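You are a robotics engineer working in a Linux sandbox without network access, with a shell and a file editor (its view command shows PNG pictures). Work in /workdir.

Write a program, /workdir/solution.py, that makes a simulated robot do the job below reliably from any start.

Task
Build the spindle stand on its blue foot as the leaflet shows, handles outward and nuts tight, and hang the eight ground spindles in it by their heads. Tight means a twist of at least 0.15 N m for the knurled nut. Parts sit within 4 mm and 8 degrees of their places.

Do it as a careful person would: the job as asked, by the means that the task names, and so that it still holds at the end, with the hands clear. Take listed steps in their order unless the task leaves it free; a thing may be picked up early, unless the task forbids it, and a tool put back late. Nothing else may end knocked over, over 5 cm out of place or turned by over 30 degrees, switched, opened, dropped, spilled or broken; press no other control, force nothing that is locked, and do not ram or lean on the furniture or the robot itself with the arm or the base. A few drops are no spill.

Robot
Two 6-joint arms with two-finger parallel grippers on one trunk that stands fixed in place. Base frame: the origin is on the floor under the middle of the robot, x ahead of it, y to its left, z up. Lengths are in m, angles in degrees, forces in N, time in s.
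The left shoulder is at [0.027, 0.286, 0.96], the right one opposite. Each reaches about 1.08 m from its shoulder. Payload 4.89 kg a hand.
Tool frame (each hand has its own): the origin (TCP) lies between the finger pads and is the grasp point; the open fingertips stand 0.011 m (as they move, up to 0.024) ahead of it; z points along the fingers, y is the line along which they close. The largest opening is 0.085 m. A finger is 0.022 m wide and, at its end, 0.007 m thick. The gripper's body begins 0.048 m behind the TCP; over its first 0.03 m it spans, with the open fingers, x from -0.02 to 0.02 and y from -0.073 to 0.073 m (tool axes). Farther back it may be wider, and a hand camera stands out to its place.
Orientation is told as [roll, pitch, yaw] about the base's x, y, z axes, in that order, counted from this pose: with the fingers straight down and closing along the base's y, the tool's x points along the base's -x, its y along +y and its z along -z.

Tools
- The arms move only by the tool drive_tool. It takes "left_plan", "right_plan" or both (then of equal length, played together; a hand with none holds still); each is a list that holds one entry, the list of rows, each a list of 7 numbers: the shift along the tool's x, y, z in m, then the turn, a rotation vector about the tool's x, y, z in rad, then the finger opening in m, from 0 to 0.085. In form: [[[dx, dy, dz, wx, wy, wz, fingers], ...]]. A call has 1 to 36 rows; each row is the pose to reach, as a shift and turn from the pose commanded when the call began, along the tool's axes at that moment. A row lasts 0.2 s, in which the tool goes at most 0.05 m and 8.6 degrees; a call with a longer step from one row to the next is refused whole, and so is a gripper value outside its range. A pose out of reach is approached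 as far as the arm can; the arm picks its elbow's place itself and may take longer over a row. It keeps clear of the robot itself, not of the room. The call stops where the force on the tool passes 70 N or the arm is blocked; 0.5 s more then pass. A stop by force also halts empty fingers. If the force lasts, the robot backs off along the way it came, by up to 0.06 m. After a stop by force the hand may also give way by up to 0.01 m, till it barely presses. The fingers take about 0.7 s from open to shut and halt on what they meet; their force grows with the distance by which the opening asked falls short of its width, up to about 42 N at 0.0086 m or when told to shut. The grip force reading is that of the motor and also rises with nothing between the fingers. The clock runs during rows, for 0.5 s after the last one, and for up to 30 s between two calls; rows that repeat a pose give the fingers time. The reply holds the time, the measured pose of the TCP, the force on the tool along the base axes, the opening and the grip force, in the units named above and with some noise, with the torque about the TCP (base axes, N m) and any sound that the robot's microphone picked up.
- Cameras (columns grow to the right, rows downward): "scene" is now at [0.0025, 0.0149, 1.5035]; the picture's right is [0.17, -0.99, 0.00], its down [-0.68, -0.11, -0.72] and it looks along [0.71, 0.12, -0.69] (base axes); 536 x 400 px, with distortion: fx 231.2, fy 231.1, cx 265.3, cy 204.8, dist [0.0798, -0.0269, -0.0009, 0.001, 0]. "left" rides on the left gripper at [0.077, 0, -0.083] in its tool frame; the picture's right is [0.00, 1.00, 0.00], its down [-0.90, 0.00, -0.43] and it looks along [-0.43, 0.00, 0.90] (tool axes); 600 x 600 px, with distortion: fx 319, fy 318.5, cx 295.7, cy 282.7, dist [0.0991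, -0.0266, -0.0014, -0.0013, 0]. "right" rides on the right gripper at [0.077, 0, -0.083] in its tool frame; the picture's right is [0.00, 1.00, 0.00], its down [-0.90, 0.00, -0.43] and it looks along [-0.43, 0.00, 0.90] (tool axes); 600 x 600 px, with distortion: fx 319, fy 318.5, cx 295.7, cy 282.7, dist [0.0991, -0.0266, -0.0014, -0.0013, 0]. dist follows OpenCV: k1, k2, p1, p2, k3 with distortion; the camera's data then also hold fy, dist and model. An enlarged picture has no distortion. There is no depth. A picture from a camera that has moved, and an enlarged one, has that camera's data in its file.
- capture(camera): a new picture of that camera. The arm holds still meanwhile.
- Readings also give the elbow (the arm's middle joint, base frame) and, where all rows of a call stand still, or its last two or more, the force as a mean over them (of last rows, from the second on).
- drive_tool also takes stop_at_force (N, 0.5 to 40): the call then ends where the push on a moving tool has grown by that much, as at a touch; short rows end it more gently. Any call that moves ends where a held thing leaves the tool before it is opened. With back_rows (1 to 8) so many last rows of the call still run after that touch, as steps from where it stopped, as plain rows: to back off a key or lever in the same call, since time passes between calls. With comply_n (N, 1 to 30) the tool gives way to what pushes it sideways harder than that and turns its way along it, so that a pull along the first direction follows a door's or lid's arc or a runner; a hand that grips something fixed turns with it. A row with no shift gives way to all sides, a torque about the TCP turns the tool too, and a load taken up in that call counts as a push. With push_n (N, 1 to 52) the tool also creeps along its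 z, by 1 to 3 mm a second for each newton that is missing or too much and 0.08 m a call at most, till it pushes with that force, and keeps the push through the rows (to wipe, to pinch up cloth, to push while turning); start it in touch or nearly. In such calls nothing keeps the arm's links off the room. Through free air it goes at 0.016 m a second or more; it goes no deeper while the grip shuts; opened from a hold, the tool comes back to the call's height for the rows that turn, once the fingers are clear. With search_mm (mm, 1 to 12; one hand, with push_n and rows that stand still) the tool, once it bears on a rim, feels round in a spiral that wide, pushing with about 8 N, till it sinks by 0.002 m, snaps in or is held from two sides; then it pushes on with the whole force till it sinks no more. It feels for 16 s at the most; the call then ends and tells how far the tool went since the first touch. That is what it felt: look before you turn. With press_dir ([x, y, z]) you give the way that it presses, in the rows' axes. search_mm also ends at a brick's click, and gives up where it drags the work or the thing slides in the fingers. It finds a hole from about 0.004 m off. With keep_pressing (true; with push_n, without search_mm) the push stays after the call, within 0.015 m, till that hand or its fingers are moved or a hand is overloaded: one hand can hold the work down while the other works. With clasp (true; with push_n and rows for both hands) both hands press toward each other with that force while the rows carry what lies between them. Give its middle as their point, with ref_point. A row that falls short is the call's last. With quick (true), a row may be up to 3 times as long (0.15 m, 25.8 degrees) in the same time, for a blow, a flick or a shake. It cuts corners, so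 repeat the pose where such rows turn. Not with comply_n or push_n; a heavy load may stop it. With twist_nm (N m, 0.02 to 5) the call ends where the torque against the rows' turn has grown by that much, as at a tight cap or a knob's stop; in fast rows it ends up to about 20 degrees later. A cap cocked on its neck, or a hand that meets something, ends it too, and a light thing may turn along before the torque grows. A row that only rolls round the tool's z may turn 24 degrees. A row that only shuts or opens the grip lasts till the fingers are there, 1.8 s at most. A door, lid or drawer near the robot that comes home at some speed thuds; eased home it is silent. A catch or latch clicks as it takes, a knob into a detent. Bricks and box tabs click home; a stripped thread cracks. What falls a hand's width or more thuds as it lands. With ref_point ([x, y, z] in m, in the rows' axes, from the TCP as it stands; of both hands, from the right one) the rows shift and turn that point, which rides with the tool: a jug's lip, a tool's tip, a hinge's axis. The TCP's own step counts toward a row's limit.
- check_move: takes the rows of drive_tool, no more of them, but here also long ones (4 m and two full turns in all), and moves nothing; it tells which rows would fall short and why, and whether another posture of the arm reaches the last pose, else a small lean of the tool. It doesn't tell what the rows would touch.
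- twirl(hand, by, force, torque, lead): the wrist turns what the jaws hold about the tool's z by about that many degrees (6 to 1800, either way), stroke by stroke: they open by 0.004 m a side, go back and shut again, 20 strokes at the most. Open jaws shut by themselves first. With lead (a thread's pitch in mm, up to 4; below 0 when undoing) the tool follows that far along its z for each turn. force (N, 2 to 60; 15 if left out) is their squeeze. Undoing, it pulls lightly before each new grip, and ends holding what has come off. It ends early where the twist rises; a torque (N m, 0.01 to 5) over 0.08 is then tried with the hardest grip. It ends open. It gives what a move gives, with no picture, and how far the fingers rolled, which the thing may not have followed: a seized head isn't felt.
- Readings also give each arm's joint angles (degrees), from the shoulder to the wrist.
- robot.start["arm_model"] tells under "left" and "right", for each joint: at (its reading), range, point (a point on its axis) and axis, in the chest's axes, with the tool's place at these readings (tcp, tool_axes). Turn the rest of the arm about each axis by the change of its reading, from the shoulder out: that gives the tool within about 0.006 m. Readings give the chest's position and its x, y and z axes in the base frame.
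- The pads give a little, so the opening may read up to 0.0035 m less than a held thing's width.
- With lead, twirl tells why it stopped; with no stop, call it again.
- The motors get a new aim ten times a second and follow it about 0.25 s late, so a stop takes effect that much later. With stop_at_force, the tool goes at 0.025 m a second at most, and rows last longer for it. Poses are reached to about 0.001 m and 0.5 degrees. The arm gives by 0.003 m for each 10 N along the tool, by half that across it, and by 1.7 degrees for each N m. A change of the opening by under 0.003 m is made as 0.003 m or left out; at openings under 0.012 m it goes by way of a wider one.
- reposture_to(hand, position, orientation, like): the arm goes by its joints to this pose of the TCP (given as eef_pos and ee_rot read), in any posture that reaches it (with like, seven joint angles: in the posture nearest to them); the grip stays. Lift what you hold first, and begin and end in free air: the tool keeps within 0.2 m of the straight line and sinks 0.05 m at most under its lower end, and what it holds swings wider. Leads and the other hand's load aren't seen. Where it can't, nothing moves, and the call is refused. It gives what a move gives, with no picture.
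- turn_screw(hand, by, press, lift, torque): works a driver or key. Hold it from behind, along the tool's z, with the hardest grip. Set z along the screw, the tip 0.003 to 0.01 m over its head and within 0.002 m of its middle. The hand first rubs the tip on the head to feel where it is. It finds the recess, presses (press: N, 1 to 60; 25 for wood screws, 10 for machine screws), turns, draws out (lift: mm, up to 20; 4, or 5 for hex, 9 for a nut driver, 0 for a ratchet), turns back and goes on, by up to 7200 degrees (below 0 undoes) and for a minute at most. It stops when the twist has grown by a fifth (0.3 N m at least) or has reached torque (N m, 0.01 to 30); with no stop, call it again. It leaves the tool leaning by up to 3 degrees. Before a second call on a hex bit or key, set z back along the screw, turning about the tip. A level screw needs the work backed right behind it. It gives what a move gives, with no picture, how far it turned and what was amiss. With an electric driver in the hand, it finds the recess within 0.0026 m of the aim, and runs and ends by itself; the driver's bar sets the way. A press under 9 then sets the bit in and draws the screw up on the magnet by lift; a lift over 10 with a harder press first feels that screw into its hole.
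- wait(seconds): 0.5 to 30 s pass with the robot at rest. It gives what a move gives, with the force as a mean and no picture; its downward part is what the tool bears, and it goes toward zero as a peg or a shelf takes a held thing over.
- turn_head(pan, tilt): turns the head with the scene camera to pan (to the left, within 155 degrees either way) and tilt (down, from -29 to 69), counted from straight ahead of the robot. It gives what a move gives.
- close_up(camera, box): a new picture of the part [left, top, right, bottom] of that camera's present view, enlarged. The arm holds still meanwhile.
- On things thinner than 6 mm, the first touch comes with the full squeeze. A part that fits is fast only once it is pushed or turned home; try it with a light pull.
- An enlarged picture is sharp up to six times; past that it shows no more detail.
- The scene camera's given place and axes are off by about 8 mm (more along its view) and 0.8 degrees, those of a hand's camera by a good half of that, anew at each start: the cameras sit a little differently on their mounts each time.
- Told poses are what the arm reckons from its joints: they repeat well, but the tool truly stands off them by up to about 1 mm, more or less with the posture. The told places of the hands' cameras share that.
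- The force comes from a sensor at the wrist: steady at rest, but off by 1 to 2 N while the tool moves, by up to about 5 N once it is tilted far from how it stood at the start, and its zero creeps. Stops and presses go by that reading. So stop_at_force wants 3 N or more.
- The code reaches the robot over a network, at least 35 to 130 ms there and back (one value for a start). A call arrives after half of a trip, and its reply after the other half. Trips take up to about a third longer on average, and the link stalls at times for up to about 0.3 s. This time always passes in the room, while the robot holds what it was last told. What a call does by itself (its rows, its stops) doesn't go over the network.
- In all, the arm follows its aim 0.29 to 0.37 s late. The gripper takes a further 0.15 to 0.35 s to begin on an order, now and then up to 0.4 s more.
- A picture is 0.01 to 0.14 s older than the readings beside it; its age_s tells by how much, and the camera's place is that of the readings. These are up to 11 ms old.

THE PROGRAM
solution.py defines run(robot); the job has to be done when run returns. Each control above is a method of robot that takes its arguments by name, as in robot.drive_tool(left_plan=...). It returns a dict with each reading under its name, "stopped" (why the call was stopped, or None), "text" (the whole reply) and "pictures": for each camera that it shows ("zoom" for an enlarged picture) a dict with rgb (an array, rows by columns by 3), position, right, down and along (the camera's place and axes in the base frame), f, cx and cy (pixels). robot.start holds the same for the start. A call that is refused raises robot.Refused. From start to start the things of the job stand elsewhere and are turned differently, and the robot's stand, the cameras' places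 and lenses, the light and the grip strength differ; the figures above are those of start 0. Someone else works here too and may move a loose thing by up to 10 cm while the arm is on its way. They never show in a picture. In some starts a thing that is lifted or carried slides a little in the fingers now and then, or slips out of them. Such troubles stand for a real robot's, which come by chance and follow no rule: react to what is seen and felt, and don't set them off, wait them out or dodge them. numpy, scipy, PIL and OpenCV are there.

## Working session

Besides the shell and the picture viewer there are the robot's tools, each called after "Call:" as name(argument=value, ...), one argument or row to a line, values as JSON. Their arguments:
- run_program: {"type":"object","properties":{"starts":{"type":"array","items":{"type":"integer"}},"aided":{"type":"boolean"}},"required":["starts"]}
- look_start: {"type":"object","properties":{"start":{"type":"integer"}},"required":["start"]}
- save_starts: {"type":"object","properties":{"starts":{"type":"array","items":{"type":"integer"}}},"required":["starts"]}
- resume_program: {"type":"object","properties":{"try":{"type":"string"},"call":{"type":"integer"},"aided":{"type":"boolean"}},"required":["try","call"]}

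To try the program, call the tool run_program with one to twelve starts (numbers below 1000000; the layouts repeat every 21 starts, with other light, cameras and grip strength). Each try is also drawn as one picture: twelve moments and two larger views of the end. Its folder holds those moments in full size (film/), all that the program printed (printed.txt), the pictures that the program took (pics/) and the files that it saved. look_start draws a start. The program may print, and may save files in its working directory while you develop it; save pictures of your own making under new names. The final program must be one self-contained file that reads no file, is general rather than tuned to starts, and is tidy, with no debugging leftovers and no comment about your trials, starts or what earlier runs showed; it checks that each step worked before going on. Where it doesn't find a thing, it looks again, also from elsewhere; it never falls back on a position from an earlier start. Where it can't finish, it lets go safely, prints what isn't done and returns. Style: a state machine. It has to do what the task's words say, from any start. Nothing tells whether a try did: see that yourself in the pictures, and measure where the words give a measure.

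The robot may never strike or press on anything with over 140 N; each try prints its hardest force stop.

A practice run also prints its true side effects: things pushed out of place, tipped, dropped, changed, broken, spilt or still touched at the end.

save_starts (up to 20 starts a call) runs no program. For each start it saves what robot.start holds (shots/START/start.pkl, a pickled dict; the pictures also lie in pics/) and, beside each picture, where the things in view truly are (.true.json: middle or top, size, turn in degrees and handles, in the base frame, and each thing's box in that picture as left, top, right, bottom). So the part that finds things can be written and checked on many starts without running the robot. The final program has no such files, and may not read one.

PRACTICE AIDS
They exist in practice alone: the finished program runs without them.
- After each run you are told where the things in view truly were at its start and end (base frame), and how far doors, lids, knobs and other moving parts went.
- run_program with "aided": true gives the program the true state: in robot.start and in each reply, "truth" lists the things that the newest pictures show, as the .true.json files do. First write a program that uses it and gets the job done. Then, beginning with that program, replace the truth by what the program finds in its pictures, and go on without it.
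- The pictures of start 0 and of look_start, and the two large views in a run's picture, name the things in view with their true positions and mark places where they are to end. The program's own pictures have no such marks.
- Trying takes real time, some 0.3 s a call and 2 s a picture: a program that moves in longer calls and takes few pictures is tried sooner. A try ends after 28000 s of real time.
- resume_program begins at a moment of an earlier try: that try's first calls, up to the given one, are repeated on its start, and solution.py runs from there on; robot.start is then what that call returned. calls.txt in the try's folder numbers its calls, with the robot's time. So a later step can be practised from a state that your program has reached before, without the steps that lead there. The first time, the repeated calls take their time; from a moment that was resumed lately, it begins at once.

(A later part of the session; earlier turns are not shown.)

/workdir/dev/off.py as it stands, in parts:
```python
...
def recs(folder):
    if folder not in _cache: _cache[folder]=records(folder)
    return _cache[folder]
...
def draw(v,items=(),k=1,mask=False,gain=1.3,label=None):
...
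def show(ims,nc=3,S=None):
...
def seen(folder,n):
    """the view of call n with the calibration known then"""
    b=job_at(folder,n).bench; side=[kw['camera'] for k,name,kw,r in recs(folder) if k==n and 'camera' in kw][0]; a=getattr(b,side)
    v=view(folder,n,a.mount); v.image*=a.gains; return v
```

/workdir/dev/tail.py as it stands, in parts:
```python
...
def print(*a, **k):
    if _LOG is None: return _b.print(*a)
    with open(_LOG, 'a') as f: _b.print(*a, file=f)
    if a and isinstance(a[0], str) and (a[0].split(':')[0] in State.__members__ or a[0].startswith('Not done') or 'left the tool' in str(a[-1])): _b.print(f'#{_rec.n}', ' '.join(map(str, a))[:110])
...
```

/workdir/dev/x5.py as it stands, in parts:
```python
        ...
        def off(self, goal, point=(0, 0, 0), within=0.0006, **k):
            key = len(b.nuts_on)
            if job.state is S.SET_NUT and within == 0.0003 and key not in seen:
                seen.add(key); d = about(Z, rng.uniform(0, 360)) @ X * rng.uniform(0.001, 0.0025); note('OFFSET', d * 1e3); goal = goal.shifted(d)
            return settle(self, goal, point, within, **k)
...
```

Call:
run_program(
  starts=[206,207,210,211,212,213,215,221,1000,1001,1002],
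)

```text
start 206: the program ran to its end; ended at 1265 s after 749 calls; force stops 0; side effects: none; picture: runs/040_start206/film.png
truly, at the start (base frame, m): stand foot middle [0.69, 0.083, 0.757], turned 167.0 degrees; hole plate middle [0.803, 0.461, 0.775], turned -98.0 degrees; lifting handle middle [0.674, 0.535, 0.754], turned 171.0 degrees; lifting handle middle [0.654, 0.344, 0.754], turned 166.0 degrees; stand leg middle [0.676, -0.099, 0.83], turned -88.0 degrees; stand leg middle [0.678, -0.159, 0.83], turned -88.0 degrees; stand leg middle [0.681, -0.219, 0.83], turned -88.0 degrees; stand leg middle [0.683, -0.279, 0.83], turned -88.0 degrees; ground spindle middle [0.795, -0.072, 0.772], turned -88.0 degrees; ground spindle middle [0.796, -0.104, 0.772], turned -88.0 degrees; ground spindle middle [0.797, -0.136, 0.772], turned -88.0 degrees; ground spindle middle [0.799, -0.168, 0.772], turned -88.0 degrees; ground spindle middle [0.8, -0.2, 0.772], turned -88.0 degrees; ground spindle middle [0.801, -0.232, 0.772], turned -88.0 degrees; ground spindle middle [0.803, -0.264, 0.772], turned -88.0 degrees; ground spindle middle [0.804, -0.296, 0.772], turned -88.0 degrees
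truly, at the end (base frame, m): stand foot middle [0.68, 0.123, 0.757], turned 90.0 degrees; hole plate middle [0.681, 0.123, 0.877], turned -91.0 degrees; lifting handle middle [0.681, 0.012, 0.884], turned -91.0 degrees; lifting handle middle [0.681, 0.234, 0.884], turned 90.0 degrees; stand leg middle [0.731, 0.218, 0.824], turned 0.0 degrees; stand leg middle [0.73, 0.028, 0.824], turned 0.0 degrees; stand leg middle [0.631, 0.218, 0.824], turned 0.0 degrees; stand leg middle [0.63, 0.028, 0.824], turned -90.0 degrees; ground spindle middle [0.703, 0.177, 0.836], turned -3.0 degrees; ground spindle middle [0.703, 0.14, 0.836], turned -12.0 degrees; ground spindle middle [0.703, 0.104, 0.836], turned -166.0 degrees; ground spindle middle [0.703, 0.069, 0.836], turned 34.0 degrees; ground spindle middle [0.801, -0.196, 0.772], turned -87.0 degrees; ground spindle middle [0.803, -0.228, 0.772], turned -87.0 degrees; ground spindle middle [0.804, -0.26, 0.772], turned -87.0 degrees; ground spindle middle [0.806, -0.292, 0.772], turned -87.0 degrees
RESULT State.FETCH_SPINDLE [] [0, 1, 2, 3] [0, 1, 2, 3]

start 207: the program ran to its end; ended at 1037 s after 634 calls; force stops 0; side effects: none; picture: runs/040_start207/film.png
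truly, at the start (base frame, m): stand foot middle [0.848, 0.126, 0.757], turned 87.0 degrees; hole plate middle [0.884, 0.431, 0.775], turned -86.0 degrees; lifting handle middle [0.76, 0.561, 0.754], turned 3.0 degrees; lifting handle middle [0.764, 0.416, 0.754], turned 129.0 degrees; stand leg middle [0.761, -0.078, 0.83], turned -87.0 degrees; stand leg middle [0.764, -0.138, 0.83], turned -87.0 degrees; stand leg middle [0.767, -0.198, 0.83], turned -87.0 degrees; stand leg middle [0.77, -0.258, 0.83], turned -87.0 degrees; ground spindle middle [0.88, -0.05, 0.772], turned -87.0 degrees; ground spindle middle [0.882, -0.082, 0.772], turned -87.0 degrees; ground spindle middle [0.883, -0.114, 0.772], turned -87.0 degrees; ground spindle middle [0.885, -0.146, 0.772], turned -87.0 degrees; ground spindle middle [0.886, -0.178, 0.772], turned -87.0 degrees; ground spindle middle [0.888, -0.21, 0.772], turned -87.0 degrees; ground spindle middle [0.889, -0.242, 0.772], turned -87.0 degrees; ground spindle middle [0.89, -0.274, 0.772], turned -87.0 degrees
truly, at the end (base frame, m): stand foot middle [0.741, 0.13, 0.757], turned 90.0 degrees; hole plate middle [0.741, 0.13, 0.877], turned -90.0 degrees; lifting handle middle [0.74, 0.24, 0.884], turned 91.0 degrees; lifting handle middle [0.742, 0.02, 0.884], turned -90.0 degrees; stand leg middle [0.79, 0.225, 0.824], turned 0.0 degrees; stand leg middle [0.791, 0.036, 0.824], turned 0.0 degrees; stand leg middle [0.69, 0.225, 0.824], turned 0.0 degrees; stand leg middle [0.691, 0.035, 0.824], turned -90.0 degrees; ground spindle middle [0.763, 0.184, 0.836], turned 162.0 degrees; ground spindle middle [0.763, 0.149, 0.836], turned -145.0 degrees; ground spindle middle [0.763, 0.113, 0.836], turned -79.0 degrees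; ground spindle middle [0.764, 0.076, 0.836], turned -34.0 degrees; ground spindle middle [0.886, -0.177, 0.772], turned -87.0 degrees; ground spindle middle [0.888, -0.209, 0.772], turned -87.0 degrees; ground spindle middle [0.889, -0.241, 0.772], turned -87.0 degrees; ground spindle middle [0.891, -0.273, 0.772], turned -87.0 degrees
RESULT State.FETCH_SPINDLE [] [0, 1, 2, 3] [0, 1, 2, 3]

start 210: the program ran to its end; ended at 1141 s after 695 calls; force stops 0; side effects: none; picture: runs/040_start210/film.png
truly, at the start (base frame, m): stand foot middle [0.812, 0.118, 0.757], turned -110.0 degrees; hole plate middle [0.883, 0.45, 0.775], turned -84.0 degrees; lifting handle middle [0.703, 0.542, 0.754], turned -136.0 degrees; lifting handle middle [0.737, 0.363, 0.754], turned -84.0 degrees; stand leg middle [0.77, -0.094, 0.83], turned -89.0 degrees; stand leg middle [0.772, -0.154, 0.83], turned -89.0 degrees; stand leg middle [0.773, -0.214, 0.83], turned -89.0 degrees; stand leg middle [0.775, -0.274, 0.83], turned -89.0 degrees; ground spindle middle [0.89, -0.069, 0.772], turned -89.0 degrees; ground spindle middle [0.89, -0.101, 0.772], turned -89.0 degrees; ground spindle middle [0.891, -0.133, 0.772], turned -89.0 degrees; ground spindle middle [0.892, -0.165, 0.772], turned -89.0 degrees; ground spindle middle [0.893, -0.197, 0.772], turned -89.0 degrees; ground spindle middle [0.893, -0.229, 0.772], turned -89.0 degrees; ground spindle middle [0.894, -0.261, 0.772], turned -89.0 degrees; ground spindle middle [0.895, -0.293, 0.772], turned -89.0 degrees
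truly, at the end (base frame, m): stand foot middle [0.739, 0.121, 0.757], turned -90.0 degrees; hole plate middle [0.739, 0.121, 0.877], turned -90.0 degrees; lifting handle middle [0.74, 0.231, 0.884], turned 90.0 degrees; lifting handle middle [0.739, 0.011, 0.884], turned -90.0 degrees; stand leg middle [0.789, 0.216, 0.824], turned 0.0 degrees; stand leg middle [0.789, 0.026, 0.824], turned 0.0 degrees; stand leg middle [0.689, 0.216, 0.824], turned 0.0 degrees; stand leg middle [0.689, 0.026, 0.824], turned -90.0 degrees; ground spindle middle [0.761, 0.175, 0.836], turned -145.0 degrees; ground spindle middle [0.761, 0.139, 0.836], turned 27.0 degrees; ground spindle middle [0.762, 0.103, 0.836], turned -146.0 degrees; ground spindle middle [0.761, 0.067, 0.836], turned 120.0 degrees; ground spindle middle [0.893, -0.197, 0.772], turned -89.0 degrees; ground spindle middle [0.894, -0.229, 0.772], turned -89.0 degrees; ground spindle middle [0.894, -0.261, 0.772], turned -89.0 degrees; ground spindle middle [0.895, -0.293, 0.772], turned -89.0 degrees
#237 FETCH_HANDLE: the handle is no longer where it was
RESULT State.FETCH_SPINDLE [] [0, 1, 2, 3] [0, 1, 2, 3]

start 211: the program ran to its end; ended at 887 s after 543 calls; force stops 0; side effects: none; picture: runs/040_start211/film.png
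truly, at the start (base frame, m): stand foot middle [0.782, 0.113, 0.757], turned 154.0 degrees; hole plate middle [0.846, 0.438, 0.775], turned -86.0 degrees; lifting handle middle [0.637, 0.563, 0.754], turned -140.0 degrees; lifting handle middle [0.714, 0.402, 0.754], turned -82.0 degrees; stand leg middle [0.715, -0.09, 0.83], turned -90.0 degrees; stand leg middle [0.715, -0.15, 0.83], turned -90.0 degrees; stand leg middle [0.715, -0.21, 0.83], turned -90.0 degrees; stand leg middle [0.715, -0.27, 0.83], turned -90.0 degrees; ground spindle middle [0.835, -0.068, 0.772], turned -90.0 degrees; ground spindle middle [0.835, -0.1, 0.772], turned -90.0 degrees; ground spindle middle [0.835, -0.132, 0.772], turned -90.0 degrees; ground spindle middle [0.835, -0.164, 0.772], turned -90.0 degrees; ground spindle middle [0.835, -0.196, 0.772], turned -90.0 degrees; ground spindle middle [0.835, -0.228, 0.772], turned -90.0 degrees; ground spindle middle [0.835, -0.26, 0.772], turned -90.0 degrees; ground spindle middle [0.835, -0.292, 0.772], turned -90.0 degrees
truly, at the end (base frame, m): stand foot middle [0.714, 0.13, 0.757], turned 90.0 degrees; hole plate middle [0.713, 0.13, 0.877], turned -90.0 degrees; lifting handle middle [0.714, 0.24, 0.884], turned 90.0 degrees; lifting handle middle [0.714, 0.02, 0.884], turned -90.0 degrees; stand leg middle [0.764, 0.224, 0.824], turned 0.0 degrees; stand leg middle [0.764, 0.035, 0.824], turned 0.0 degrees; stand leg middle [0.664, 0.225, 0.824], turned 0.0 degrees; stand leg middle [0.664, 0.035, 0.824], turned -90.0 degrees; ground spindle middle [0.734, 0.184, 0.836], turned 30.0 degrees; ground spindle middle [0.736, 0.148, 0.836], turned 8.0 degrees; ground spindle middle [0.735, 0.111, 0.836], turned 56.0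 degrees; ground spindle middle [0.735, 0.076, 0.836], turned 11.0 degrees; ground spindle middle [0.835, -0.194, 0.772], turned -90.0 degrees; ground spindle middle [0.835, -0.226, 0.772], turned -90.0 degrees; ground spindle middle [0.835, -0.258, 0.772], turned -90.0 degrees; ground spindle middle [0.836, -0.29, 0.772], turned -90.0 degrees
RESULT State.FETCH_SPINDLE [] [0, 1, 2, 3] [0, 1, 2, 3]

start 212: the program ran to its end; ended at 1128 s after 667 calls; force stops 0; side effects: none; picture: runs/040_start212/film.png
truly, at the start (base frame, m): stand foot middle [0.805, 0.167, 0.757], turned 117.0 degrees; hole plate middle [0.881, 0.471, 0.775], turned -90.0 degrees; lifting handle middle [0.695, 0.621, 0.753], turned 175.0 degrees; lifting handle middle [0.726, 0.401, 0.754], turned -90.0 degrees; stand leg middle [0.794, -0.057, 0.83], turned -93.0 degrees; stand leg middle [0.792, -0.116, 0.83], turned -93.0 degrees; stand leg middle [0.789, -0.176, 0.83], turned -93.0 degrees; stand leg middle [0.786, -0.236, 0.83], turned -93.0 degrees; ground spindle middle [0.915, -0.04, 0.772], turned -93.0 degrees; ground spindle middle [0.914, -0.072, 0.772], turned -93.0 degrees; ground spindle middle [0.912, -0.104, 0.772], turned -93.0 degrees; ground spindle middle [0.911, -0.136, 0.772], turned -93.0 degrees; ground spindle middle [0.909, -0.168, 0.772], turned -93.0 degrees; ground spindle middle [0.908, -0.2, 0.772], turned -93.0 degrees; ground spindle middle [0.906, -0.232, 0.772], turned -93.0 degrees; ground spindle middle [0.905, -0.264, 0.772], turned -93.0 degrees
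truly, at the end (base frame, m): stand foot middle [0.743, 0.163, 0.757], turned 90.0 degrees; hole plate middle [0.743, 0.163, 0.877], turned -90.0 degrees; lifting handle middle [0.744, 0.274, 0.884], turned 90.0 degrees; lifting handle middle [0.743, 0.054, 0.884], turned -90.0 degrees; stand leg middle [0.794, 0.258, 0.824], turned 0.0 degrees; stand leg middle [0.793, 0.068, 0.824], turned 0.0 degrees; stand leg middle [0.693, 0.258, 0.824], turned 0.0 degrees; stand leg middle [0.693, 0.068, 0.824], turned -90.0 degrees; ground spindle middle [0.765, 0.217, 0.836], turned -17.0 degrees; ground spindle middle [0.766, 0.181, 0.836], turned 38.0 degrees; ground spindle middle [0.765, 0.145, 0.836], turned 20.0 degrees; ground spindle middle [0.797, 0.032, 0.745], turned 100.0 degrees; ground spindle middle [0.766, 0.108, 0.836], turned 12.0 degrees; ground spindle middle [0.908, -0.199, 0.772], turned -93.0 degrees; ground spindle middle [0.907, -0.23, 0.772], turned -93.0 degrees; ground spindle middle [0.905, -0.262, 0.772], turned -93.0 degrees
#622 PICK_UP_SPINDLE: the fingers could not take hold
RESULT State.FETCH_SPINDLE [] [0, 1, 2, 3] [0, 1, 2]

start 213: the program ran to its end; ended at 1048 s after 628 calls; force stops 0; side effects: none; picture: runs/040_start213/film.png
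truly, at the start (base frame, m): stand foot middle [0.75, 0.158, 0.757], turned 154.0 degrees; hole plate middle [0.885, 0.483, 0.775], turned -92.0 degrees; lifting handle middle [0.71, 0.598, 0.754], turned 57.0 degrees; lifting handle middle [0.735, 0.383, 0.754], turned 123.0 degrees; stand leg middle [0.715, -0.04, 0.83], turned -90.0 degrees; stand leg middle [0.715, -0.1, 0.83], turned -90.0 degrees; stand leg middle [0.715, -0.16, 0.83], turned -90.0 degrees; stand leg middle [0.715, -0.22, 0.83], turned -90.0 degrees; ground spindle middle [0.835, -0.018, 0.772], turned -90.0 degrees; ground spindle middle [0.835, -0.05, 0.772], turned -90.0 degrees; ground spindle middle [0.835, -0.082, 0.772], turned -90.0 degrees; ground spindle middle [0.835, -0.114, 0.772], turned -90.0 degrees; ground spindle middle [0.835, -0.146, 0.772], turned -90.0 degrees; ground spindle middle [0.835, -0.178, 0.772], turned -90.0 degrees; ground spindle middle [0.835, -0.21, 0.772], turned -90.0 degrees; ground spindle middle [0.835, -0.242, 0.772], turned -90.0 degrees
truly, at the end (base frame, m): stand foot middle [0.725, 0.172, 0.757], turned 91.0 degrees; hole plate middle [0.725, 0.172, 0.877], turned -89.0 degrees; lifting handle middle [0.723, 0.283, 0.884], turned 91.0 degrees; lifting handle middle [0.726, 0.062, 0.884], turned -90.0 degrees; stand leg middle [0.774, 0.267, 0.824], turned 1.0 degrees; stand leg middle [0.776, 0.077, 0.824], turned 1.0 degrees; stand leg middle [0.673, 0.266, 0.824], turned 1.0 degrees; stand leg middle [0.676, 0.076, 0.824], turned -89.0 degrees; ground spindle middle [0.746, 0.227, 0.836], turned 126.0 degrees; ground spindle middle [0.746, 0.19, 0.836], turned 126.0 degrees; ground spindle middle [0.703, 0.025, 0.745], turned 84.0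 degrees; ground spindle middle [0.747, 0.154, 0.836], turned 3.0 degrees; ground spindle middle [0.748, 0.119, 0.836], turned 7.0 degrees; ground spindle middle [0.835, -0.177, 0.772], turned -90.0 degrees; ground spindle middle [0.835, -0.209, 0.772], turned -90.0 degrees; ground spindle middle [0.835, -0.241, 0.772], turned -90.0 degrees
#544 PICK_UP_SPINDLE: the fingers could not take hold
RESULT State.FETCH_SPINDLE [] [0, 1, 2, 3] [0, 1, 2]

start 215: the program ran to its end; ended at 1121 s after 663 calls; force stops 0; side effects: none; picture: runs/040_start215/film.png
truly, at the start (base frame, m): stand foot middle [0.824, 0.244, 0.757], turned 16.0 degrees; hole plate middle [0.894, 0.516, 0.775], turned -94.0 degrees; lifting handle middle [0.667, 0.63, 0.753], turned -6.0 degrees; lifting handle middle [0.787, 0.509, 0.754], turned 177.0 degrees; stand leg middle [0.765, 0.01, 0.83], turned -90.0 degrees; stand leg middle [0.765, -0.05, 0.83], turned -90.0 degrees; stand leg middle [0.765, -0.11, 0.83], turned -90.0 degrees; stand leg middle [0.765, -0.17, 0.83], turned -90.0 degrees; ground spindle middle [0.885, 0.032, 0.772], turned -90.0 degrees; ground spindle middle [0.885, 0.0, 0.772], turned -90.0 degrees; ground spindle middle [0.885, -0.032, 0.772], turned -90.0 degrees; ground spindle middle [0.885, -0.064, 0.772], turned -90.0 degrees; ground spindle middle [0.885, -0.096, 0.772], turned -90.0 degrees; ground spindle middle [0.885, -0.128, 0.772], turned -90.0 degrees; ground spindle middle [0.885, -0.16, 0.772], turned -90.0 degrees; ground spindle middle [0.885, -0.192, 0.772], turned -90.0 degrees
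truly, at the end (base frame, m): stand foot middle [0.752, 0.221, 0.757], turned 90.0 degrees; hole plate middle [0.752, 0.221, 0.877], turned -90.0 degrees; lifting handle middle [0.752, 0.112, 0.884], turned -90.0 degrees; lifting handle middle [0.753, 0.331, 0.884], turned 90.0 degrees; stand leg middle [0.802, 0.315, 0.824], turned 0.0 degrees; stand leg middle [0.801, 0.126, 0.824], turned 0.0 degrees; stand leg middle [0.702, 0.316, 0.824], turned 0.0 degrees; stand leg middle [0.701, 0.126, 0.824], turned -90.0 degrees; ground spindle middle [0.775, 0.276, 0.836], turned 33.0 degrees; ground spindle middle [0.774, 0.24, 0.836], turned -9.0 degrees; ground spindle middle [0.775, 0.204, 0.836], turned 124.0 degrees; ground spindle middle [0.775, 0.168, 0.836], turned 12.0 degrees; ground spindle middle [0.886, -0.092, 0.772], turned -90.0 degrees; ground spindle middle [0.886, -0.124, 0.772], turned -90.0 degrees; ground spindle middle [0.886, -0.156, 0.772], turned -90.0 degrees; ground spindle middle [0.887, -0.188, 0.772], turned -90.0 degrees
RESULT State.FETCH_SPINDLE [] [0, 1, 2, 3] [0, 1, 2, 3]

start 221: the program ran to its end; ended at 1398 s after 835 calls; force stops 0; side effects: none; picture: runs/040_start221/film.png
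truly, at the start (base frame, m): stand foot middle [0.83, 0.255, 0.757], turned -22.0 degrees; hole plate middle [0.891, 0.575, 0.775], turned -93.0 degrees; lifting handle middle [0.728, 0.707, 0.754], turned 10.0 degrees; lifting handle middle [0.736, 0.557, 0.754], turned -33.0 degrees; stand leg middle [0.765, 0.06, 0.83], turned -90.0 degrees; stand leg middle [0.765, 0.0, 0.83], turned -90.0 degrees; stand leg middle [0.765, -0.06, 0.83], turned -90.0 degrees; stand leg middle [0.765, -0.12, 0.83], turned -90.0 degrees; ground spindle middle [0.885, 0.082, 0.772], turned -90.0 degrees; ground spindle middle [0.885, 0.05, 0.772], turned -90.0 degrees; ground spindle middle [0.885, 0.018, 0.772], turned -90.0 degrees; ground spindle middle [0.885, -0.014, 0.772], turned -90.0 degrees; ground spindle middle [0.885, -0.046, 0.772], turned -90.0 degrees; ground spindle middle [0.885, -0.078, 0.772], turned -90.0 degrees; ground spindle middle [0.885, -0.11, 0.772], turned -90.0 degrees; ground spindle middle [0.885, -0.142, 0.772], turned -90.0 degrees
truly, at the end (base frame, m): stand foot middle [0.772, 0.274, 0.757], turned -90.0 degrees; hole plate middle [0.771, 0.274, 0.877], turned -90.0 degrees; lifting handle middle [0.773, 0.164, 0.884], turned -90.0 degrees; lifting handle middle [0.77, 0.384, 0.884], turned 90.0 degrees; stand leg middle [0.821, 0.369, 0.824], turned 0.0 degrees; stand leg middle [0.822, 0.179, 0.824], turned 0.0 degrees; stand leg middle [0.721, 0.368, 0.824], turned 0.0 degrees; stand leg middle [0.722, 0.178, 0.824], turned -90.0 degrees; ground spindle middle [0.792, 0.329, 0.836], turned -79.0 degrees; ground spindle middle [0.792, 0.292, 0.836], turned 75.0 degrees; ground spindle middle [0.709, 0.143, 0.745], turned -91.0 degrees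; ground spindle middle [0.793, 0.257, 0.836], turned -13.0 degrees; ground spindle middle [0.794, 0.221, 0.836], turned 41.0 degrees; ground spindle middle [0.87, -0.07, 0.772], turned -94.0 degrees; ground spindle middle [0.868, -0.102, 0.772], turned -94.0 degrees; ground spindle middle [0.866, -0.134, 0.772], turned -94.0 degrees
#268 SEAT_HANDLE: the handle would not go over the studs
#752 PICK_UP_SPINDLE: the spindle would not come to lie as it should
RESULT State.FETCH_SPINDLE [] [0, 1, 2, 3] [0, 1, 2]

start 1000: the program ran to its end; ended at 929 s after 509 calls; force stops 0; side effects: none; picture: runs/040_start1000/film.png
truly, at the start (base frame, m): stand foot middle [0.838, 0.186, 0.757], turned -176.0 degrees; hole plate middle [0.926, 0.584, 0.775], turned -92.0 degrees; lifting handle middle [0.694, 0.574, 0.754], turned 166.0 degrees; lifting handle middle [0.807, 0.477, 0.754], turned 10.0 degrees; stand leg middle [0.765, 0.01, 0.83], turned -90.0 degrees; stand leg middle [0.765, -0.05, 0.83], turned -90.0 degrees; stand leg middle [0.765, -0.11, 0.83], turned -90.0 degrees; stand leg middle [0.765, -0.17, 0.83], turned -90.0 degrees; ground spindle middle [0.885, 0.032, 0.772], turned -90.0 degrees; ground spindle middle [0.885, 0.0, 0.772], turned -90.0 degrees; ground spindle middle [0.885, -0.032, 0.772], turned -90.0 degrees; ground spindle middle [0.885, -0.064, 0.772], turned -90.0 degrees; ground spindle middle [0.885, -0.096, 0.772], turned -90.0 degrees; ground spindle middle [0.885, -0.128, 0.772], turned -90.0 degrees; ground spindle middle [0.885, -0.16, 0.772], turned -90.0 degrees; ground spindle middle [0.885, -0.192, 0.772], turned -90.0 degrees
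truly, at the end (base frame, m): stand foot middle [0.761, 0.254, 0.757], turned -90.0 degrees; hole plate middle [0.761, 0.254, 0.877], turned -91.0 degrees; lifting handle middle [0.761, 0.143, 0.885], turned -91.0 degrees; lifting handle middle [0.761, 0.364, 0.884], turned 89.0 degrees; stand leg middle [0.711, 0.349, 0.824], turned 0.0 degrees; stand leg middle [0.71, 0.159, 0.824], turned -91.0 degrees; ground spindle middle [0.886, 0.033, 0.772], turned -90.0 degrees; ground spindle middle [0.886, 0.001, 0.772], turned -90.0 degrees; ground spindle middle [0.886, -0.031, 0.772], turned -90.0 degrees; ground spindle middle [0.885, -0.063, 0.772], turned -90.0 degrees; ground spindle middle [0.885, -0.095, 0.772], turned -90.0 degrees; ground spindle middle [0.885, -0.127, 0.772], turned -90.0 degrees; ground spindle middle [0.885, -0.159, 0.772], turned -90.0 degrees; ground spindle middle [0.885, -0.191, 0.772], turned -90.0 degrees; knurled nut middle [0.811, 0.348, 0.902], turned -79.0 degrees; knurled nut middle [0.81, 0.159, 0.902], turned 66.0 degrees
RESULT State.INSPECT [0, 1, 2, 3] [] [0, 1, 2, 3, 4, 5, 6, 7]

start 1001: the program ran to its end; ended at 932 s after 527 calls; force stops 0; side effects: none; picture: runs/040_start1001/film.png
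truly, at the start (base frame, m): stand foot middle [0.743, 0.229, 0.757], turned -84.0 degrees; hole plate middle [0.9, 0.576, 0.775], turned -85.0 degrees; lifting handle middle [0.723, 0.653, 0.754], turned 51.0 degrees; lifting handle middle [0.811, 0.493, 0.754], turned 172.0 degrees; stand leg middle [0.708, 0.023, 0.83], turned -96.0 degrees; stand leg middle [0.702, -0.037, 0.83], turned -96.0 degrees; stand leg middle [0.696, -0.097, 0.83], turned -96.0 degrees; stand leg middle [0.69, -0.156, 0.83], turned -96.0 degrees; ground spindle middle [0.829, 0.032, 0.772], turned -96.0 degrees; ground spindle middle [0.826, 0.001, 0.772], turned -96.0 degrees; ground spindle middle [0.823, -0.031, 0.772], turned -96.0 degrees; ground spindle middle [0.82, -0.063, 0.772], turned -96.0 degrees; ground spindle middle [0.816, -0.095, 0.772], turned -96.0 degrees; ground spindle middle [0.813, -0.127, 0.772], turned -96.0 degrees; ground spindle middle [0.81, -0.159, 0.772], turned -96.0 degrees; ground spindle middle [0.807, -0.19, 0.772], turned -96.0 degrees
truly, at the end (base frame, m): stand foot middle [0.75, 0.24, 0.757], turned -90.0 degrees; hole plate middle [0.749, 0.24, 0.877], turned -90.0 degrees; lifting handle middle [0.75, 0.129, 0.884], turned -90.0 degrees; lifting handle middle [0.75, 0.351, 0.884], turned 89.0 degrees; stand leg middle [0.799, 0.145, 0.824], turned 0.0 degrees; stand leg middle [0.7, 0.336, 0.824], turned -1.0 degrees; stand leg middle [0.699, 0.146, 0.824], turned -92.0 degrees; ground spindle middle [0.829, 0.032, 0.772], turned -96.0 degrees; ground spindle middle [0.826, 0.001, 0.772], turned -96.0 degrees; ground spindle middle [0.823, -0.031, 0.772], turned -96.0 degrees; ground spindle middle [0.819, -0.063, 0.772], turned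 -96.0 degrees; ground spindle middle [0.816, -0.095, 0.772], turned -96.0 degrees; ground spindle middle [0.813, -0.127, 0.772], turned -96.0 degrees; ground spindle middle [0.81, -0.159, 0.772], turned -96.0 degrees; ground spindle middle [0.807, -0.19, 0.772], turned -96.0 degrees; knurled nut middle [0.8, 0.335, 0.902], turned 139.0 degrees
#220 FETCH_HANDLE: the handle is no longer where it was
#310 FETCH_NUT: the nut has left the hand
RESULT State.INSPECT [0, 1, 2, 3] [] [0, 1, 2, 3, 4, 5, 6, 7]

start 1002: the program ran to its end; ended at 828 s after 473 calls; force stops 0; side effects: none; picture: runs/040_start1002/film.png
truly, at the start (base frame, m): stand foot middle [0.715, 0.264, 0.757], turned 109.0 degrees; hole plate middle [0.886, 0.594, 0.775], turned -86.0 degrees; lifting handle middle [0.735, 0.697, 0.754], turned -59.0 degrees; lifting handle middle [0.719, 0.509, 0.754], turned 169.0 degrees; stand leg middle [0.726, 0.047, 0.83], turned -92.0 degrees; stand leg middle [0.724, -0.013, 0.83], turned -92.0 degrees; stand leg middle [0.722, -0.073, 0.83], turned -92.0 degrees; stand leg middle [0.72, -0.133, 0.83], turned -92.0 degrees; ground spindle middle [0.847, 0.065, 0.772], turned -92.0 degrees; ground spindle middle [0.845, 0.033, 0.772], turned -92.0 degrees; ground spindle middle [0.844, 0.001, 0.772], turned -92.0 degrees; ground spindle middle [0.843, -0.031, 0.772], turned -92.0 degrees; ground spindle middle [0.842, -0.063, 0.772], turned -92.0 degrees; ground spindle middle [0.841, -0.095, 0.772], turned -92.0 degrees; ground spindle middle [0.84, -0.127, 0.772], turned -92.0 degrees; ground spindle middle [0.839, -0.159, 0.772], turned -92.0 degrees
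truly, at the end (base frame, m): stand foot middle [0.752, 0.271, 0.757], turned 90.0 degrees; hole plate middle [0.752, 0.271, 0.877], turned -90.0 degrees; lifting handle middle [0.752, 0.161, 0.885], turned -91.0 degrees; lifting handle middle [0.752, 0.382, 0.885], turned 90.0 degrees; stand leg middle [0.802, 0.176, 0.824], turned 0.0 degrees; stand leg middle [0.702, 0.366, 0.824], turned 0.0 degrees; stand leg middle [0.702, 0.177, 0.824], turned -91.0 degrees; ground spindle middle [0.847, 0.066, 0.772], turned -92.0 degrees; ground spindle middle [0.846, 0.034, 0.772], turned -92.0 degrees; ground spindle middle [0.845, 0.002, 0.772], turned -92.0 degrees; ground spindle middle [0.844, -0.03, 0.772], turned -92.0 degrees; ground spindle middle [0.842, -0.062, 0.772], turned -92.0 degrees; ground spindle middle [0.841, -0.094, 0.772], turned -92.0 degrees; ground spindle middle [0.84, -0.126, 0.772], turned -92.0 degrees; ground spindle middle [0.839, -0.158, 0.772], turned -92.0 degrees; knurled nut middle [0.802, 0.365, 0.902], turned 160.0 degrees
RESULT State.INSPECT [0, 1, 2, 3] [] [0, 1, 2, 3, 4, 5, 6, 7]
```

```bash
cd /workdir; for s in 206 207 210 211 212 213 215 221; do echo "--- $s"; grep -h "INJECTED\|NO DROP\|inject failed\|#[0-9]* drag\|move rod\|lying spindle\|^PICK_UP\|#[0-9]* met \|width" runs/040_start$s/log.txt | cut -c1-130; done
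```

```text
--- 206
#319 INJECTED gap [ 0.6265 -0.0161  0.7728] [0.9981 0.062  0.    ] gap 0.0526
#363 lying spindle [-0.0224  0.      0.0218] [ 0.373   0.0015 -0.9278]
#414 INJECTED gap [ 0.6364 -0.0123  0.7646] [ 1.     -0.0099  0.    ] gap 0.0515
#458 move rod right [-0.0235  0.      0.0079] [ 0.2033 -0.0118 -0.979 ] [ 0.7332 -0.1043  0.7944] [ 0.1735  0.0075 -0.9848]
#523 INJECTED gap [ 0.6354 -0.012   0.7873] [0.9951 0.0992 0.    ] gap 0.0507
#567 drag right [ 0.5779 -0.042   0.7779] [ 0.5604 -0.0117  0.7779]
#572 dragged [-0.126  -0.2764 -6.4122] [ 2.6 -0.7  7.8]
#606 lying spindle [-0.0209  0.      0.03  ] [ 0.0424 -0.0008 -0.9991]
#659 INJECTED gap [ 0.6318 -0.0126  0.7804] [0.9973 0.073  0.    ] gap 0.0506
#703 move rod right [-0.0235  0.      0.0079] [ 0.2039 -0.0049 -0.979 ] [ 0.7334 -0.1024  0.7944] [ 0.1734  0.0084 -0.9848]
--- 207
#276 INJECTED gap [ 0.6837 -0.009   0.7866] [ 0.9979 -0.0647  0.    ] gap 0.0389
#320 lying spindle [-0.0224  0.      0.0218] [ 0.3429  0.0325 -0.9388]
#372 INJECTED gap [ 0.6935 -0.0095  0.789 ] [ 0.9969 -0.079   0.    ] gap 0.0388
#416 lying spindle [-0.0224  0.      0.0218] [ 0.379  -0.0057 -0.9254]
#467 INJECTED gap [ 0.6895 -0.0096  0.7774] [ 0.9993 -0.0378  0.    ] gap 0.0384
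#511 lying spindle [-0.0224  0.      0.0218] [ 0.3837 -0.0181 -0.9233]
#560 INJECTED gap [ 0.694  -0.0109  0.7797] [ 1.     -0.0054  0.    ] gap 0.0387
#604 lying spindle [-0.0224  0.      0.0218] [ 0.3796 -0.0141 -0.9251]
--- 210
#322 INJECTED gap [ 0.6922 -0.0226  0.7814] [ 0.9978 -0.0661  0.    ] gap 0.0426
#366 move rod right [-0.0235  0.      0.0079] [ 0.2146 -0.0112 -0.9766] [ 0.8286 -0.0697  0.7948] [ 0.1736  0.0041 -0.9848]
#429 INJECTED gap [ 0.6848 -0.0187  0.7893] [0.9991 0.0423 0.    ] gap 0.0428
#473 lying spindle [-0.0209  0.      0.03  ] [ 0.0443 -0.0076 -0.999 ]
#522 INJECTED gap [ 0.6859 -0.0191  0.7858] [ 0.9949 -0.1012  0.    ] gap 0.0428
#566 lying spindle [-0.0224  0.      0.0218] [ 0.3795 -0.018  -0.925 ]
#621 INJECTED gap [ 0.6896 -0.0155  0.787 ] [0.9986 0.0526 0.    ] gap 0.0426
#666 lying spindle [-0.0239  0.      0.03  ] [ 0.0593 -0.004  -0.9982]
--- 211
#282 INJECTED gap [ 0.6655 -0.0052  0.7723] [1.     0.0087 0.    ] gap 0.0499
#326 lying spindle [-0.0224  0.      0.0218] [ 0.3948  0.0014 -0.9188]
#369 NO DROP POSE
#414 INJECTED gap [ 0.6644 -0.0094  0.7739] [0.9969 0.0791 0.    ] gap 0.0505
#458 move rod right [-0.0209  0.      0.012 ] [ 0.0482 -0.0015 -0.9988] [ 0.7762 -0.0667  0.7925] [ 0. -0. -1.]
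#520 NO DROP POSE
--- 212
#267 INJECTED gap [0.6862 0.0199 0.7715] [0.9944 0.1053 0.    ] gap 0.0453
#311 lying spindle [-0.0235  0.      0.0259] [ 0.2105  0.0101 -0.9775]
#358 INJECTED gap [0.7017 0.0223 0.7704] [0.9969 0.0782 0.    ] gap 0.0455
#402 move rod right [-0.0235  0.      0.0079] [ 0.2102  0.0038 -0.9777] [ 0.8544 -0.0364  0.7945] [ 0.1735 -0.0079 -0.9848]
#469 INJECTED gap [0.6949 0.028  0.7797] [0.9977 0.0679 0.    ] gap 0.0453
#514 lying spindle [-0.0224  0.      0.0618] [ 0.3919 -0.     -0.92  ]
#568 INJECTED gap [0.7946 0.023  0.7824] [-0.9968  0.0794  0.    ] gap 0.0447
#613 move rod right [-0.0239  0.      0.012 ] [-0.0454  0.2563 -0.9655] [ 0.8585 -0.0359  0.7949] [-0.  0. -1.]
#620 width 0.0
PICK_UP_SPINDLE: the fingers could not take hold
--- 213
#270 INJECTED gap [0.6764 0.0371 0.7713] [0.9945 0.1044 0.    ] gap 0.0416
#314 lying spindle [-0.0224  0.      0.0218] [ 0.3362  0.0013 -0.9418]
#361 INJECTED gap [0.6796 0.035  0.7821] [0.9935 0.1142 0.    ] gap 0.0428
#405 drag right [0.6239 0.0185 0.7778] [0.6064 0.0488 0.7778]
#410 dragged [ 2.0591  0.1144 -5.9016] [1.4 0.5 6.3]
#444 lying spindle [-0.0206  0.      0.0264] [ 0.1635 -0.0008 -0.9865]
#494 INJECTED gap [0.6788 0.0313 0.7736] [ 0.9998 -0.0193  0.    ] gap 0.0422
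#538 move rod right [-0.0235  0.      0.0079] [ 0.1883 -0.0007 -0.9821] [ 0.7723 -0.049   0.7948] [ 0.1736 -0.0004 -0.9848]
#542 width 0.0
PICK_UP_SPINDLE: the fingers could not take hold
--- 215
#335 INJECTED gap [0.7046 0.0827 0.7751] [0.995  0.0995 0.    ] gap 0.0401
#379 move rod right [-0.0235  0.      0.0079] [ 0.1772 -0.002  -0.9842] [0.8233 0.0333 0.7945] [ 0.1736 -0.0002 -0.9848]
#445 INJECTED gap [0.6984 0.0813 0.7756] [0.999  0.0445 0.    ] gap 0.0403
#489 lying spindle [-0.0224  0.      0.0218] [ 0.3791 -0.0031 -0.9254]
#537 INJECTED gap [0.7053 0.0853 0.7773] [ 0.9996 -0.0294  0.    ] gap 0.04
#581 move rod right [-0.0209  0.      0.012 ] [ 0.0333 -0.0026 -0.9994] [0.8273 0.0352 0.7919] [ 0.  0. -1.]
#639 NO DROP POSE
--- 221
#335 INJECTED gap [0.712  0.1299 0.7801] [ 0.9991 -0.0417  0.    ] gap 0.0411
#379 lying spindle [-0.0206  0.      0.0264] [ 0.197  -0.0117 -0.9803]
#428 INJECTED gap [0.727  0.1364 0.7758] [0.9966 0.0821 0.    ] gap 0.0413
#472 move rod right [-0.0239  0.      0.012 ] [ 0.0394 -0.0039 -0.9992] [0.8281 0.05   0.7948] [ 0.  0. -1.]
#543 INJECTED gap [0.7175 0.1374 0.7831] [1.     0.0057 0.    ] gap 0.0429
#587 drag right [0.6597 0.1086 0.7779] [0.6507 0.1424 0.7779]
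#595 dragged [ 0.4223  0.0842 -6.1478] [ 0.5 -1.1  4.5]
#635 drag right [0.6613 0.1323 0.7793] [0.6523 0.1661 0.7793]
#640 dragged [ -0.0648  -0.102  -13.2501] [-0.2 -2.4  3.7]
#674 drag right [0.6557 0.1348 0.7784] [0.6466 0.1686 0.7784]
#679 dragged [ -0.3207   0.2062 -12.7622] [ 0.  -0.4  1.4]
#713 drag right [0.6571 0.1398 0.7791] [0.6571 0.1748 0.7791]
#718 dragged [ -0.4508  -0.2577 -13.0675] [ 0.8 -3.4  5.8]
PICK_UP_SPINDLE: the spindle would not come to lie as it should
```

```bash
cd /workdir && for s in 1000 1001 1002; do echo "--- $s"; grep -h "OFFSET\|#[0-9]* on stud\|#[0-9]* felt\|drive_tool\]" runs/040_start$s/log.txt | cut -c1-200; done; grep -B22 -A30 "^SEAT_HANDLE" runs/040_start221/log.txt | cut -c1-180
```

```text
--- 1000
#350 OFFSET [-1.8886 -0.2553  0.    ]
#355 on stud [-1.8272 -0.0211  4.7984] [ 0.  -1.3  0.7]
#436 OFFSET [-1.2832  0.2369  0.    ]
#438 on stud [-0.5928  0.5266  1.7003] [ 0.3 -2.2  1.1]
#469 OFFSET [-1.2656 -0.2312  0.    ]
#471 on stud [-0.7762 -1.1561  4.9007] [-0.8 -2.   1.2]
#502 OFFSET [-0.4195  2.0888  0.    ]
#507 on stud [-0.8016  0.8672  5.0948] [-0.8 -1.2  1. ]
--- 1001
   [205 drive_tool] left hand out of reach, approached as far as the arm can: row 2 (row 2: joint 4 at its end (1 is at the shoulder); short by 0.009 m and 0.0 degrees)
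#401 OFFSET [-0.7779 -0.6652  0.    ]
#403 on stud [-0.5513 -0.3288  4.7991] [1.  0.3 0.2]
#455 OFFSET [0.8726 2.1138 0.    ]
#460 on stud [0.8772 2.0016 5.002 ] [0.5 0.2 0.6]
#491 OFFSET [1.1553 0.5996 0.    ]
#493 on stud [1.165  0.6912 4.9015] [ 0.7 -0.3  0.5]
#523 OFFSET [-0.7852 -0.8372  0.    ]
#525 on stud [-0.3986 -0.4955  4.8004] [ 0.  -0.2  0.5]
--- 1002
   [225 drive_tool] left hand out of reach, approached as far as the arm can: row 3 (row 3: joint 4 at its end (1 is at the shoulder); short by 0.018 m and 0.0 degrees)
#331 OFFSET [-1.1249  1.0455  0.    ]
#336 on stud [-1.0776  0.4528  5.2003] [0.6 0.1 0.1]
#388 OFFSET [-0.0238 -1.5841  0.    ]
#390 on stud [ 0.3675 -1.5541  4.9997] [0.3 0.  0.9]
#421 OFFSET [-0.9538  1.5645  0.    ]
#426 on stud [-0.9777  0.7165  5.199 ] [ 0.5 -0.9  0.8]
#457 OFFSET [0.4533 1.0889 0.    ]
#462 on stud [ 0.2989  1.3766 13.5003] [ 0.3 -0.3  0.3]
   [463 drive_tool] the left tool went since the first touch: [0.0021, 0.0007, 0.0]
#463 felt [ 2.4538  2.1657 13.6014] [-0.1  0.4  6.2]
#471 on stud [-0.1777 -0.0307  4.5997] [ 0.  -0.3  0.8]
#227   fit handle_shape [0.7111 0.7025 0.758 ] 10.1368 2.2978 0.8125
#227 handle grasp 90 0 0 0 1
#230 handle close [ 0.2118 -0.071   0.0078] 0.9744
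== #234 SEAT_HANDLE t=366 real=397 cpu=29
#237 stand by plate [0.7046 0.595  0.    ] 0.1878 0.8681
#237 handle in hand [-5.2555 -2.5849  0.3039] 2.2995 0.6857
#240 lowered [ 0.4495  0.3439 29.165 ] [0.8 0.1 1.7] [-0.01  0.05  0.  ]
#242 stand by plate [-0.3727 -0.3323  0.    ] -0.2564 0.957
#242 handle in hand [-2.8979 -0.0656  0.9609] 0.7789 0.5972
#245 lowered [ 0.5992 -0.2893 29.9778] [0.2 0.5 1.2] [-0.07 -0.04 -0.03]
#247 stand by plate [-0.1421  0.2405  0.    ] 0.1041 0.9674
#247 handle in hand [-0.8633  0.0082  1.3886] 1.5043 0.6667
#250 lowered [-0.0751 -0.0124 30.691 ] [ 0.  -0.3  2.2] [ 0.04 -0.07 -0.01]
#252 stand by plate [ 0.7579 -0.0503  0.    ] 0.2159 0.9022
#252 handle in hand [0.3489 0.2696 0.0634] 0.9848 0.6111
#257 lowered [-0.1432 -0.4309 30.3581] [-0.4  0.5  2.8] [-0.06 -0.1   0.01]
#259 stand by plate [-0.1056 -0.666   0.    ] -0.2036 0.9667
#259 handle in hand [-3.0984 -0.3667  0.8001] 0.5516 0.625
#263 lowered [ 0.0982 -0.4844 31.2345] [-0.7  0.   2.3] [ 0.02 -0.1   0.  ]
#265 stand by plate [0.3838 0.4437 0.    ] 0.1868 0.8989
#265 handle in hand [ 2.1745 -0.0437  0.1157] 0.9063 0.6667
#267 lowered [ 0.466  -0.2319 29.6135] [ 0.1 -0.5  1.9] [ 0.09 -0.04  0.01]
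SEAT_HANDLE: the handle would not go over the studs
== #268 RECOVER t=406 real=457 cpu=30
#274 stand by yellow 0.7907 [0.7729 0.2729 0.8793] -89.4501 0.9722
== #276 SEAT_HANDLE t=426 real=477 cpu=31
#279 stand by plate [-0.9805 -0.7895  0.    ] -0.072 0.9891
#279 handle in hand [ 0.5187 -2.4554  1.2792] 0.4389 0.6912
#282 lowered [ 0.2482  0.2711 29.0556] [ 0.2 -0.5  1.6] [0.06 0.04 0.  ]
#284 stand by plate [-0.3022 -0.7948  0.    ] -0.0923 0.9213
#284 handle in hand [-1.7419 -1.8114 -0.0037] 0.5046 0.4857
#287 lowered [ 0.0355 -1.3477  5.011 ] [-0.3 -1.3  1.7] [-0.03  0.   -0.08]
#290 handle seated [0.0074 0.6071 0.0622] 1.4637 0.8125
== #290 FETCH_HANDLE t=444 real=502 cpu=32
#293 handle [0.7213 0.5633 0.7563] -36.0 [0.79, 0.18]
#296 handle [0.7213 0.5653 0.7563] -36.0 [0.78, 0.14]
#299 handle [0.7213 0.5633 0.7563] -36.0 [0.79, 0.12]
#299   fit handle_shape [0.7221 0.5641 0.7577] -33.7636 1.7256 0.8375
#299 handle grasp -90 0 0 0 -1
#302 handle close [ 0.2448 -0.5052  0.0154] 0.9359
== #307 SEAT_HANDLE t=472 real=529 cpu=35
#310 stand by plate [-0.5462 -0.0388  0.    ] 0.016 0.8804
#310 handle in hand [-2.5053 -1.249  -1.7251] 0.3817 0.8676
#312 lowered [ 0.5193  0.1068 -0.6594] [ 0.9 -0.2  0.3] [0.01 0.13 0.  ]
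#315 handle seated [ 0.8392 -0.3044 -0.132 ] 1.0345 0.825
== #315 FETCH_SPINDLE t=485 real=547 cpu=36
#320 rack by block [2.2939 1.9119 0.    ] 0.1249 0.5938
#320 slots [[0.71, 0.77, 0.8, 0.81, 0.81, 0.82, 0.83, 0.82], [0.68, 0.69, 0.71, 0.72, 0.7, 0.72, 0.72, 0.7]]
#323 spindle close [ 2.7954 -0.4912  0.    ] 0.7593
#335 INJECTED gap [0.712  0.1299 0.7801] [ 0.9991 -0.0417  0.    ] gap 0.0411
== #335 RECOVER t=519 real=577 cpu=37
#339 rack [ 0.7621 -0.0298  0.7493] 0.0 0.7909
#344 stand by yellow 0.933 [0.7712 0.2711 0.8793] -89.743 0.7917
```

```bash
cd /workdir && cat src/66_handles.py; grep -B3 -A3 "out of reach" runs/040_start1002/log.txt | cut -c1-200; cat > /tmp/a.py <<'E'
exec(open('dev/off.py').read())
f='040_start221'
ns=[k for k,name,kw,r in recs(f) if 228<=k<=290 and r.get('pictures') and kw.get('camera')=='left']
_b.print(ns)
show([draw(seen(f,n),label=n) for n in (230,237,242,252,279,284)],nc=3,S=520)
E
python3 /tmp/a.py
```

```text
# ---------------------------------------------------------------- step 4: the handles

HANDLE_CORNERS = np.vstack([box_corners(0.009, 0.062, -BAR_HEIGHT, 0.0),
                            [(x, side * y, -0.005) for x, y in ((0.0375, 0.022), (0.034, 0.0305)) for side in (-1, 1)]])


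def handle_in(bench, view, near, half):
    """The rough pose of a loose handle that a picture shows on the bench or on the plate, or None."""
    for end in bench.handles_on:
        view.hide(handle_place(bench.stand, end)(1.1 * HANDLE_CORNERS + 0.004 * np.sign(HANDLE_CORNERS + 0.005 * Z)))
    fits = [find_flat([view], is_green, HANDLE_BOXES, at_height(near, height + 0.007), half, 0.002, np.arange(0, 360, 6), 0.008)
            for height in (bench.top + BOARD_HEIGHT, bench.stand.p[2] + PLATE_TOP)]
    pose, score = max(fits, key=lambda fit: fit[1])
    note("handle", pose.p, pose.yaw, [round(fit[1], 2) for fit in fits])
    return pose.shifted(0.003 * Z) if score > 0.35 else None


def handle_guesses(views, flat):
    """Rough poses of a handle: by its outline, and at some tilts from the place where it would lie flat."""
    yield fit_patches(views, [patch_of(view, is_green, near=flat.p) for view in views], HANDLE_CORNERS)
    for roll, pitch in ((0, 0), (12, 0), (-12, 0), (0, 15), (0, -15)):
        yield scan(views[::-1], handle_shape, displaced(flat, leeway(roll=roll, pitch=pitch)), 0.006, 4, 0.009)


def find_handle(bench):
    """Find a handle that is not in its place, and measure it from several sides."""
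    arm = bench.left
    for place in ([-0.33, 0.0, 0], [0.0, 0.0, 0], [-0.5, 0.0, 0]):
        target = at_height(bench.stand(place), bench.top)
        for wide in bench.views(arm, target, 0.38):
            flat, views = handle_in(bench, wide, target, 0.33), []
            for view in bench.views(arm, flat.p, 0.27, ((25, -40, 1), (0, 0, 1), (25, 40, 1))) if flat else []:
                views.append(view)
                flat = handle_in(bench, view, flat.p, 0.17) or flat
                guesses = handle_guesses(views, flat) if len(views) > 1 else []
                handle, share = best_fit(views, handle_shape, guesses, leeway(0.003, 0.003, 0.003, 6, 8, 3))
                if share > (0.7 if len(views) == 2 else 0.55):
                    return handle
    raise Setback("no handle was found")


def handle_place(stand, end):
    """The pose of the handle at one end (1 or -1) of the stand, its loop outward."""
    return stand @ Pose([0.095 * end, 0, HANDLE_TOP], about(Z, 90 - 90 * end))


def handle_grasp(bench, handle):
    """The plainest grasp on a handle's bar that has room and suits a free end of the stand.

    Returns the grasp, the opening for it, the handle's pose in the hand once the jaws
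    have turned it square with them, and that end.
    """
    arm, ends = bench.left, [end for end in HANDLE_ENDS if end not in bench.handles_on]
    ways = sorted(product((90, -90), range(-45, 46, 15), (0, 0.02, -0.02, 0.035, -0.035), range(-14, 15, 7)),
                  key=lambda way: abs(way[1]) / 20 + abs(way[2]) / 0.02 + abs(way[3]) / 6)
    for margin, (head, lean, aside, twist) in product((0.01, 0.001), ways):
        axes = tool_axes(head, lean)
        corner = fingertip_lead(BAR_WIDTH) * axes[:, 2] - 0.011 * abs(axes[2, 0]) * Z
        hold = Pose(aside * Y + (0.0015 - BAR_HEIGHT) * Z - corner, axes)
        grasp = handle @ hold.turned(np.radians(twist) * Z, aside * Y)
        opening = BAR_WIDTH + 0.011 + 0.022 * np.sin(np.radians(abs(twist)))
        way_in = [grasp.shifted(-back * grasp.R[:, 2]) for back in (0.004, 0.03, 0.06, 0.09)]
        if (arm.failed_at(grasp) or room(way_in, opening, bench.tall_things()).min() < margin
                or room(way_in, opening, bench.all_things(arm)).min() < 0.0003 or not bench.allows(arm, *way_in[::3])):
            continue
        for end in ends:
            places = [(handle_place(bench.stand, end) @ hold).turned(np.radians(slack) * Z) for slack in (-3, 3)]
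            if bench.allows(arm, *places, places[0].shifted(0.06 * Z)):
                note("handle grasp", head, lean, aside, twist, end)
                return grasp, opening, hold.inverse(), end
    raise Setback("there is no way to take hold of the handle")


def fetch_handle(bench):
    """Take a handle by its bar; returns its pose in the hand and the end of the stand that it is for."""
    arm, handle = bench.left, find_handle(bench)
    grasp, opening, held, end = handle_grasp(bench, handle)
    bench.go(arm, grasp.shifted(-0.03 * grasp.R[:, 2]), opening)
    seen, share = follow([arm.look()], handle_shape, handle, 0, 0, leeway(0.001, 0.001, yaw=1))
    note("handle close", (seen.p - handle.p) * 1e3, share)
    if share < 0.4:
        raise Setback("the handle is no longer where it was")
    take(arm, seen @ handle.inverse() @ grasp, 0.03, BAR_WIDTH, slack=0.005)
    arm.load = held(np.array(list(product((0.0, 0.033), np.linspace(-0.058, 0.058, 5), (-0.005,)))))
    lift(arm, 0.03 * unit(Z - arm.pose.R[:, 2]), "handle")
    return held, end


def seat_handle(bench, held, end):
    """Lower the handle in the hand over the two studs at one end of the stand."""
    arm = bench.left
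    above = STUD_TIP - PLATE_TOP + 0.005

    def hand_over():
        return handle_place(bench.stand, end).shifted(above * Z) @ held.inverse()

    bench.go(arm, hand_over())
    for _ in range(6):
        check_hold(arm, BAR_WIDTH, "handle")
        view = arm.look()
        bench.follow_plate(view)
        handle, share = follow([view], handle_shape, arm.pose @ held, 0.006, 1, leeway(0.002, 0.002, 0.002, 3, 1, 1))
        note("handle in hand", (handle.p - (arm.pose @ held).p) * 1e3, handle.tilt, share)
        held = arm.pose.inverse() @ handle
        arm.settle(hand_over(), held.p, within=0.0004)
        arm.shift(-(above + 0.003) * Z, step=0.005, stop_at_force=6)
        height = ((arm.pose @ held).p - handle_place(bench.stand, end).p)[2]
        note("lowered", ((arm.pose @ held).p - handle_place(bench.stand, end).p) * 1e3, arm.force, arm.reading("wrist_torque"))
        if height < 0.012:
            break
        arm.move(hand_over(), step=0.01)
    else:
        raise Setback("the handle would not go over the studs")
    arm.grip(0.03)
    arm.shift(0.05 * Z)
    place = handle_place(bench.stand, end)
    handle, share = follow([arm.look()], handle_shape, place, 0, 0, leeway(0.001, 0.001, 0.002, 2, 2, 1))
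    note("handle seated", (handle.p - place.p) * 1e3, handle.tilt, share)
    if share < 0.4 or norm(handle.p - place.p) > 0.003:
        raise Setback("the handle does not lie on the plate")
#217 plate in hand [ 0.6115 -0.3211  0.073 ] -0.2277 0.126 0.7443 0.0011
#222 plate in hand [-0.4969  0.5719 -0.5205] -0.2205 0.148 0.7614 0.0012
#223 lowered [ -0.7139   0.188  106.143 ] [ 2.4  1.7 -0.8] [-0.01 -0.23 -0.24]
   [225 drive_tool] left hand out of reach, approached as far as the arm can: row 3 (row 3: joint 4 at its end (1 is at the shoulder); short by 0.018 m and 0.0 degrees)
#226 plate seated [-0.4123  0.0851 -0.0131] 0.1358 0.6705
== #226 FETCH_HANDLE t=341 real=383 cpu=27
#231 handle [0.7282 0.7107 0.756 ] -60.0 [0.84, 0.22]
[230, 237, 242, 247, 252, 259, 265, 279, 284, 290]
```

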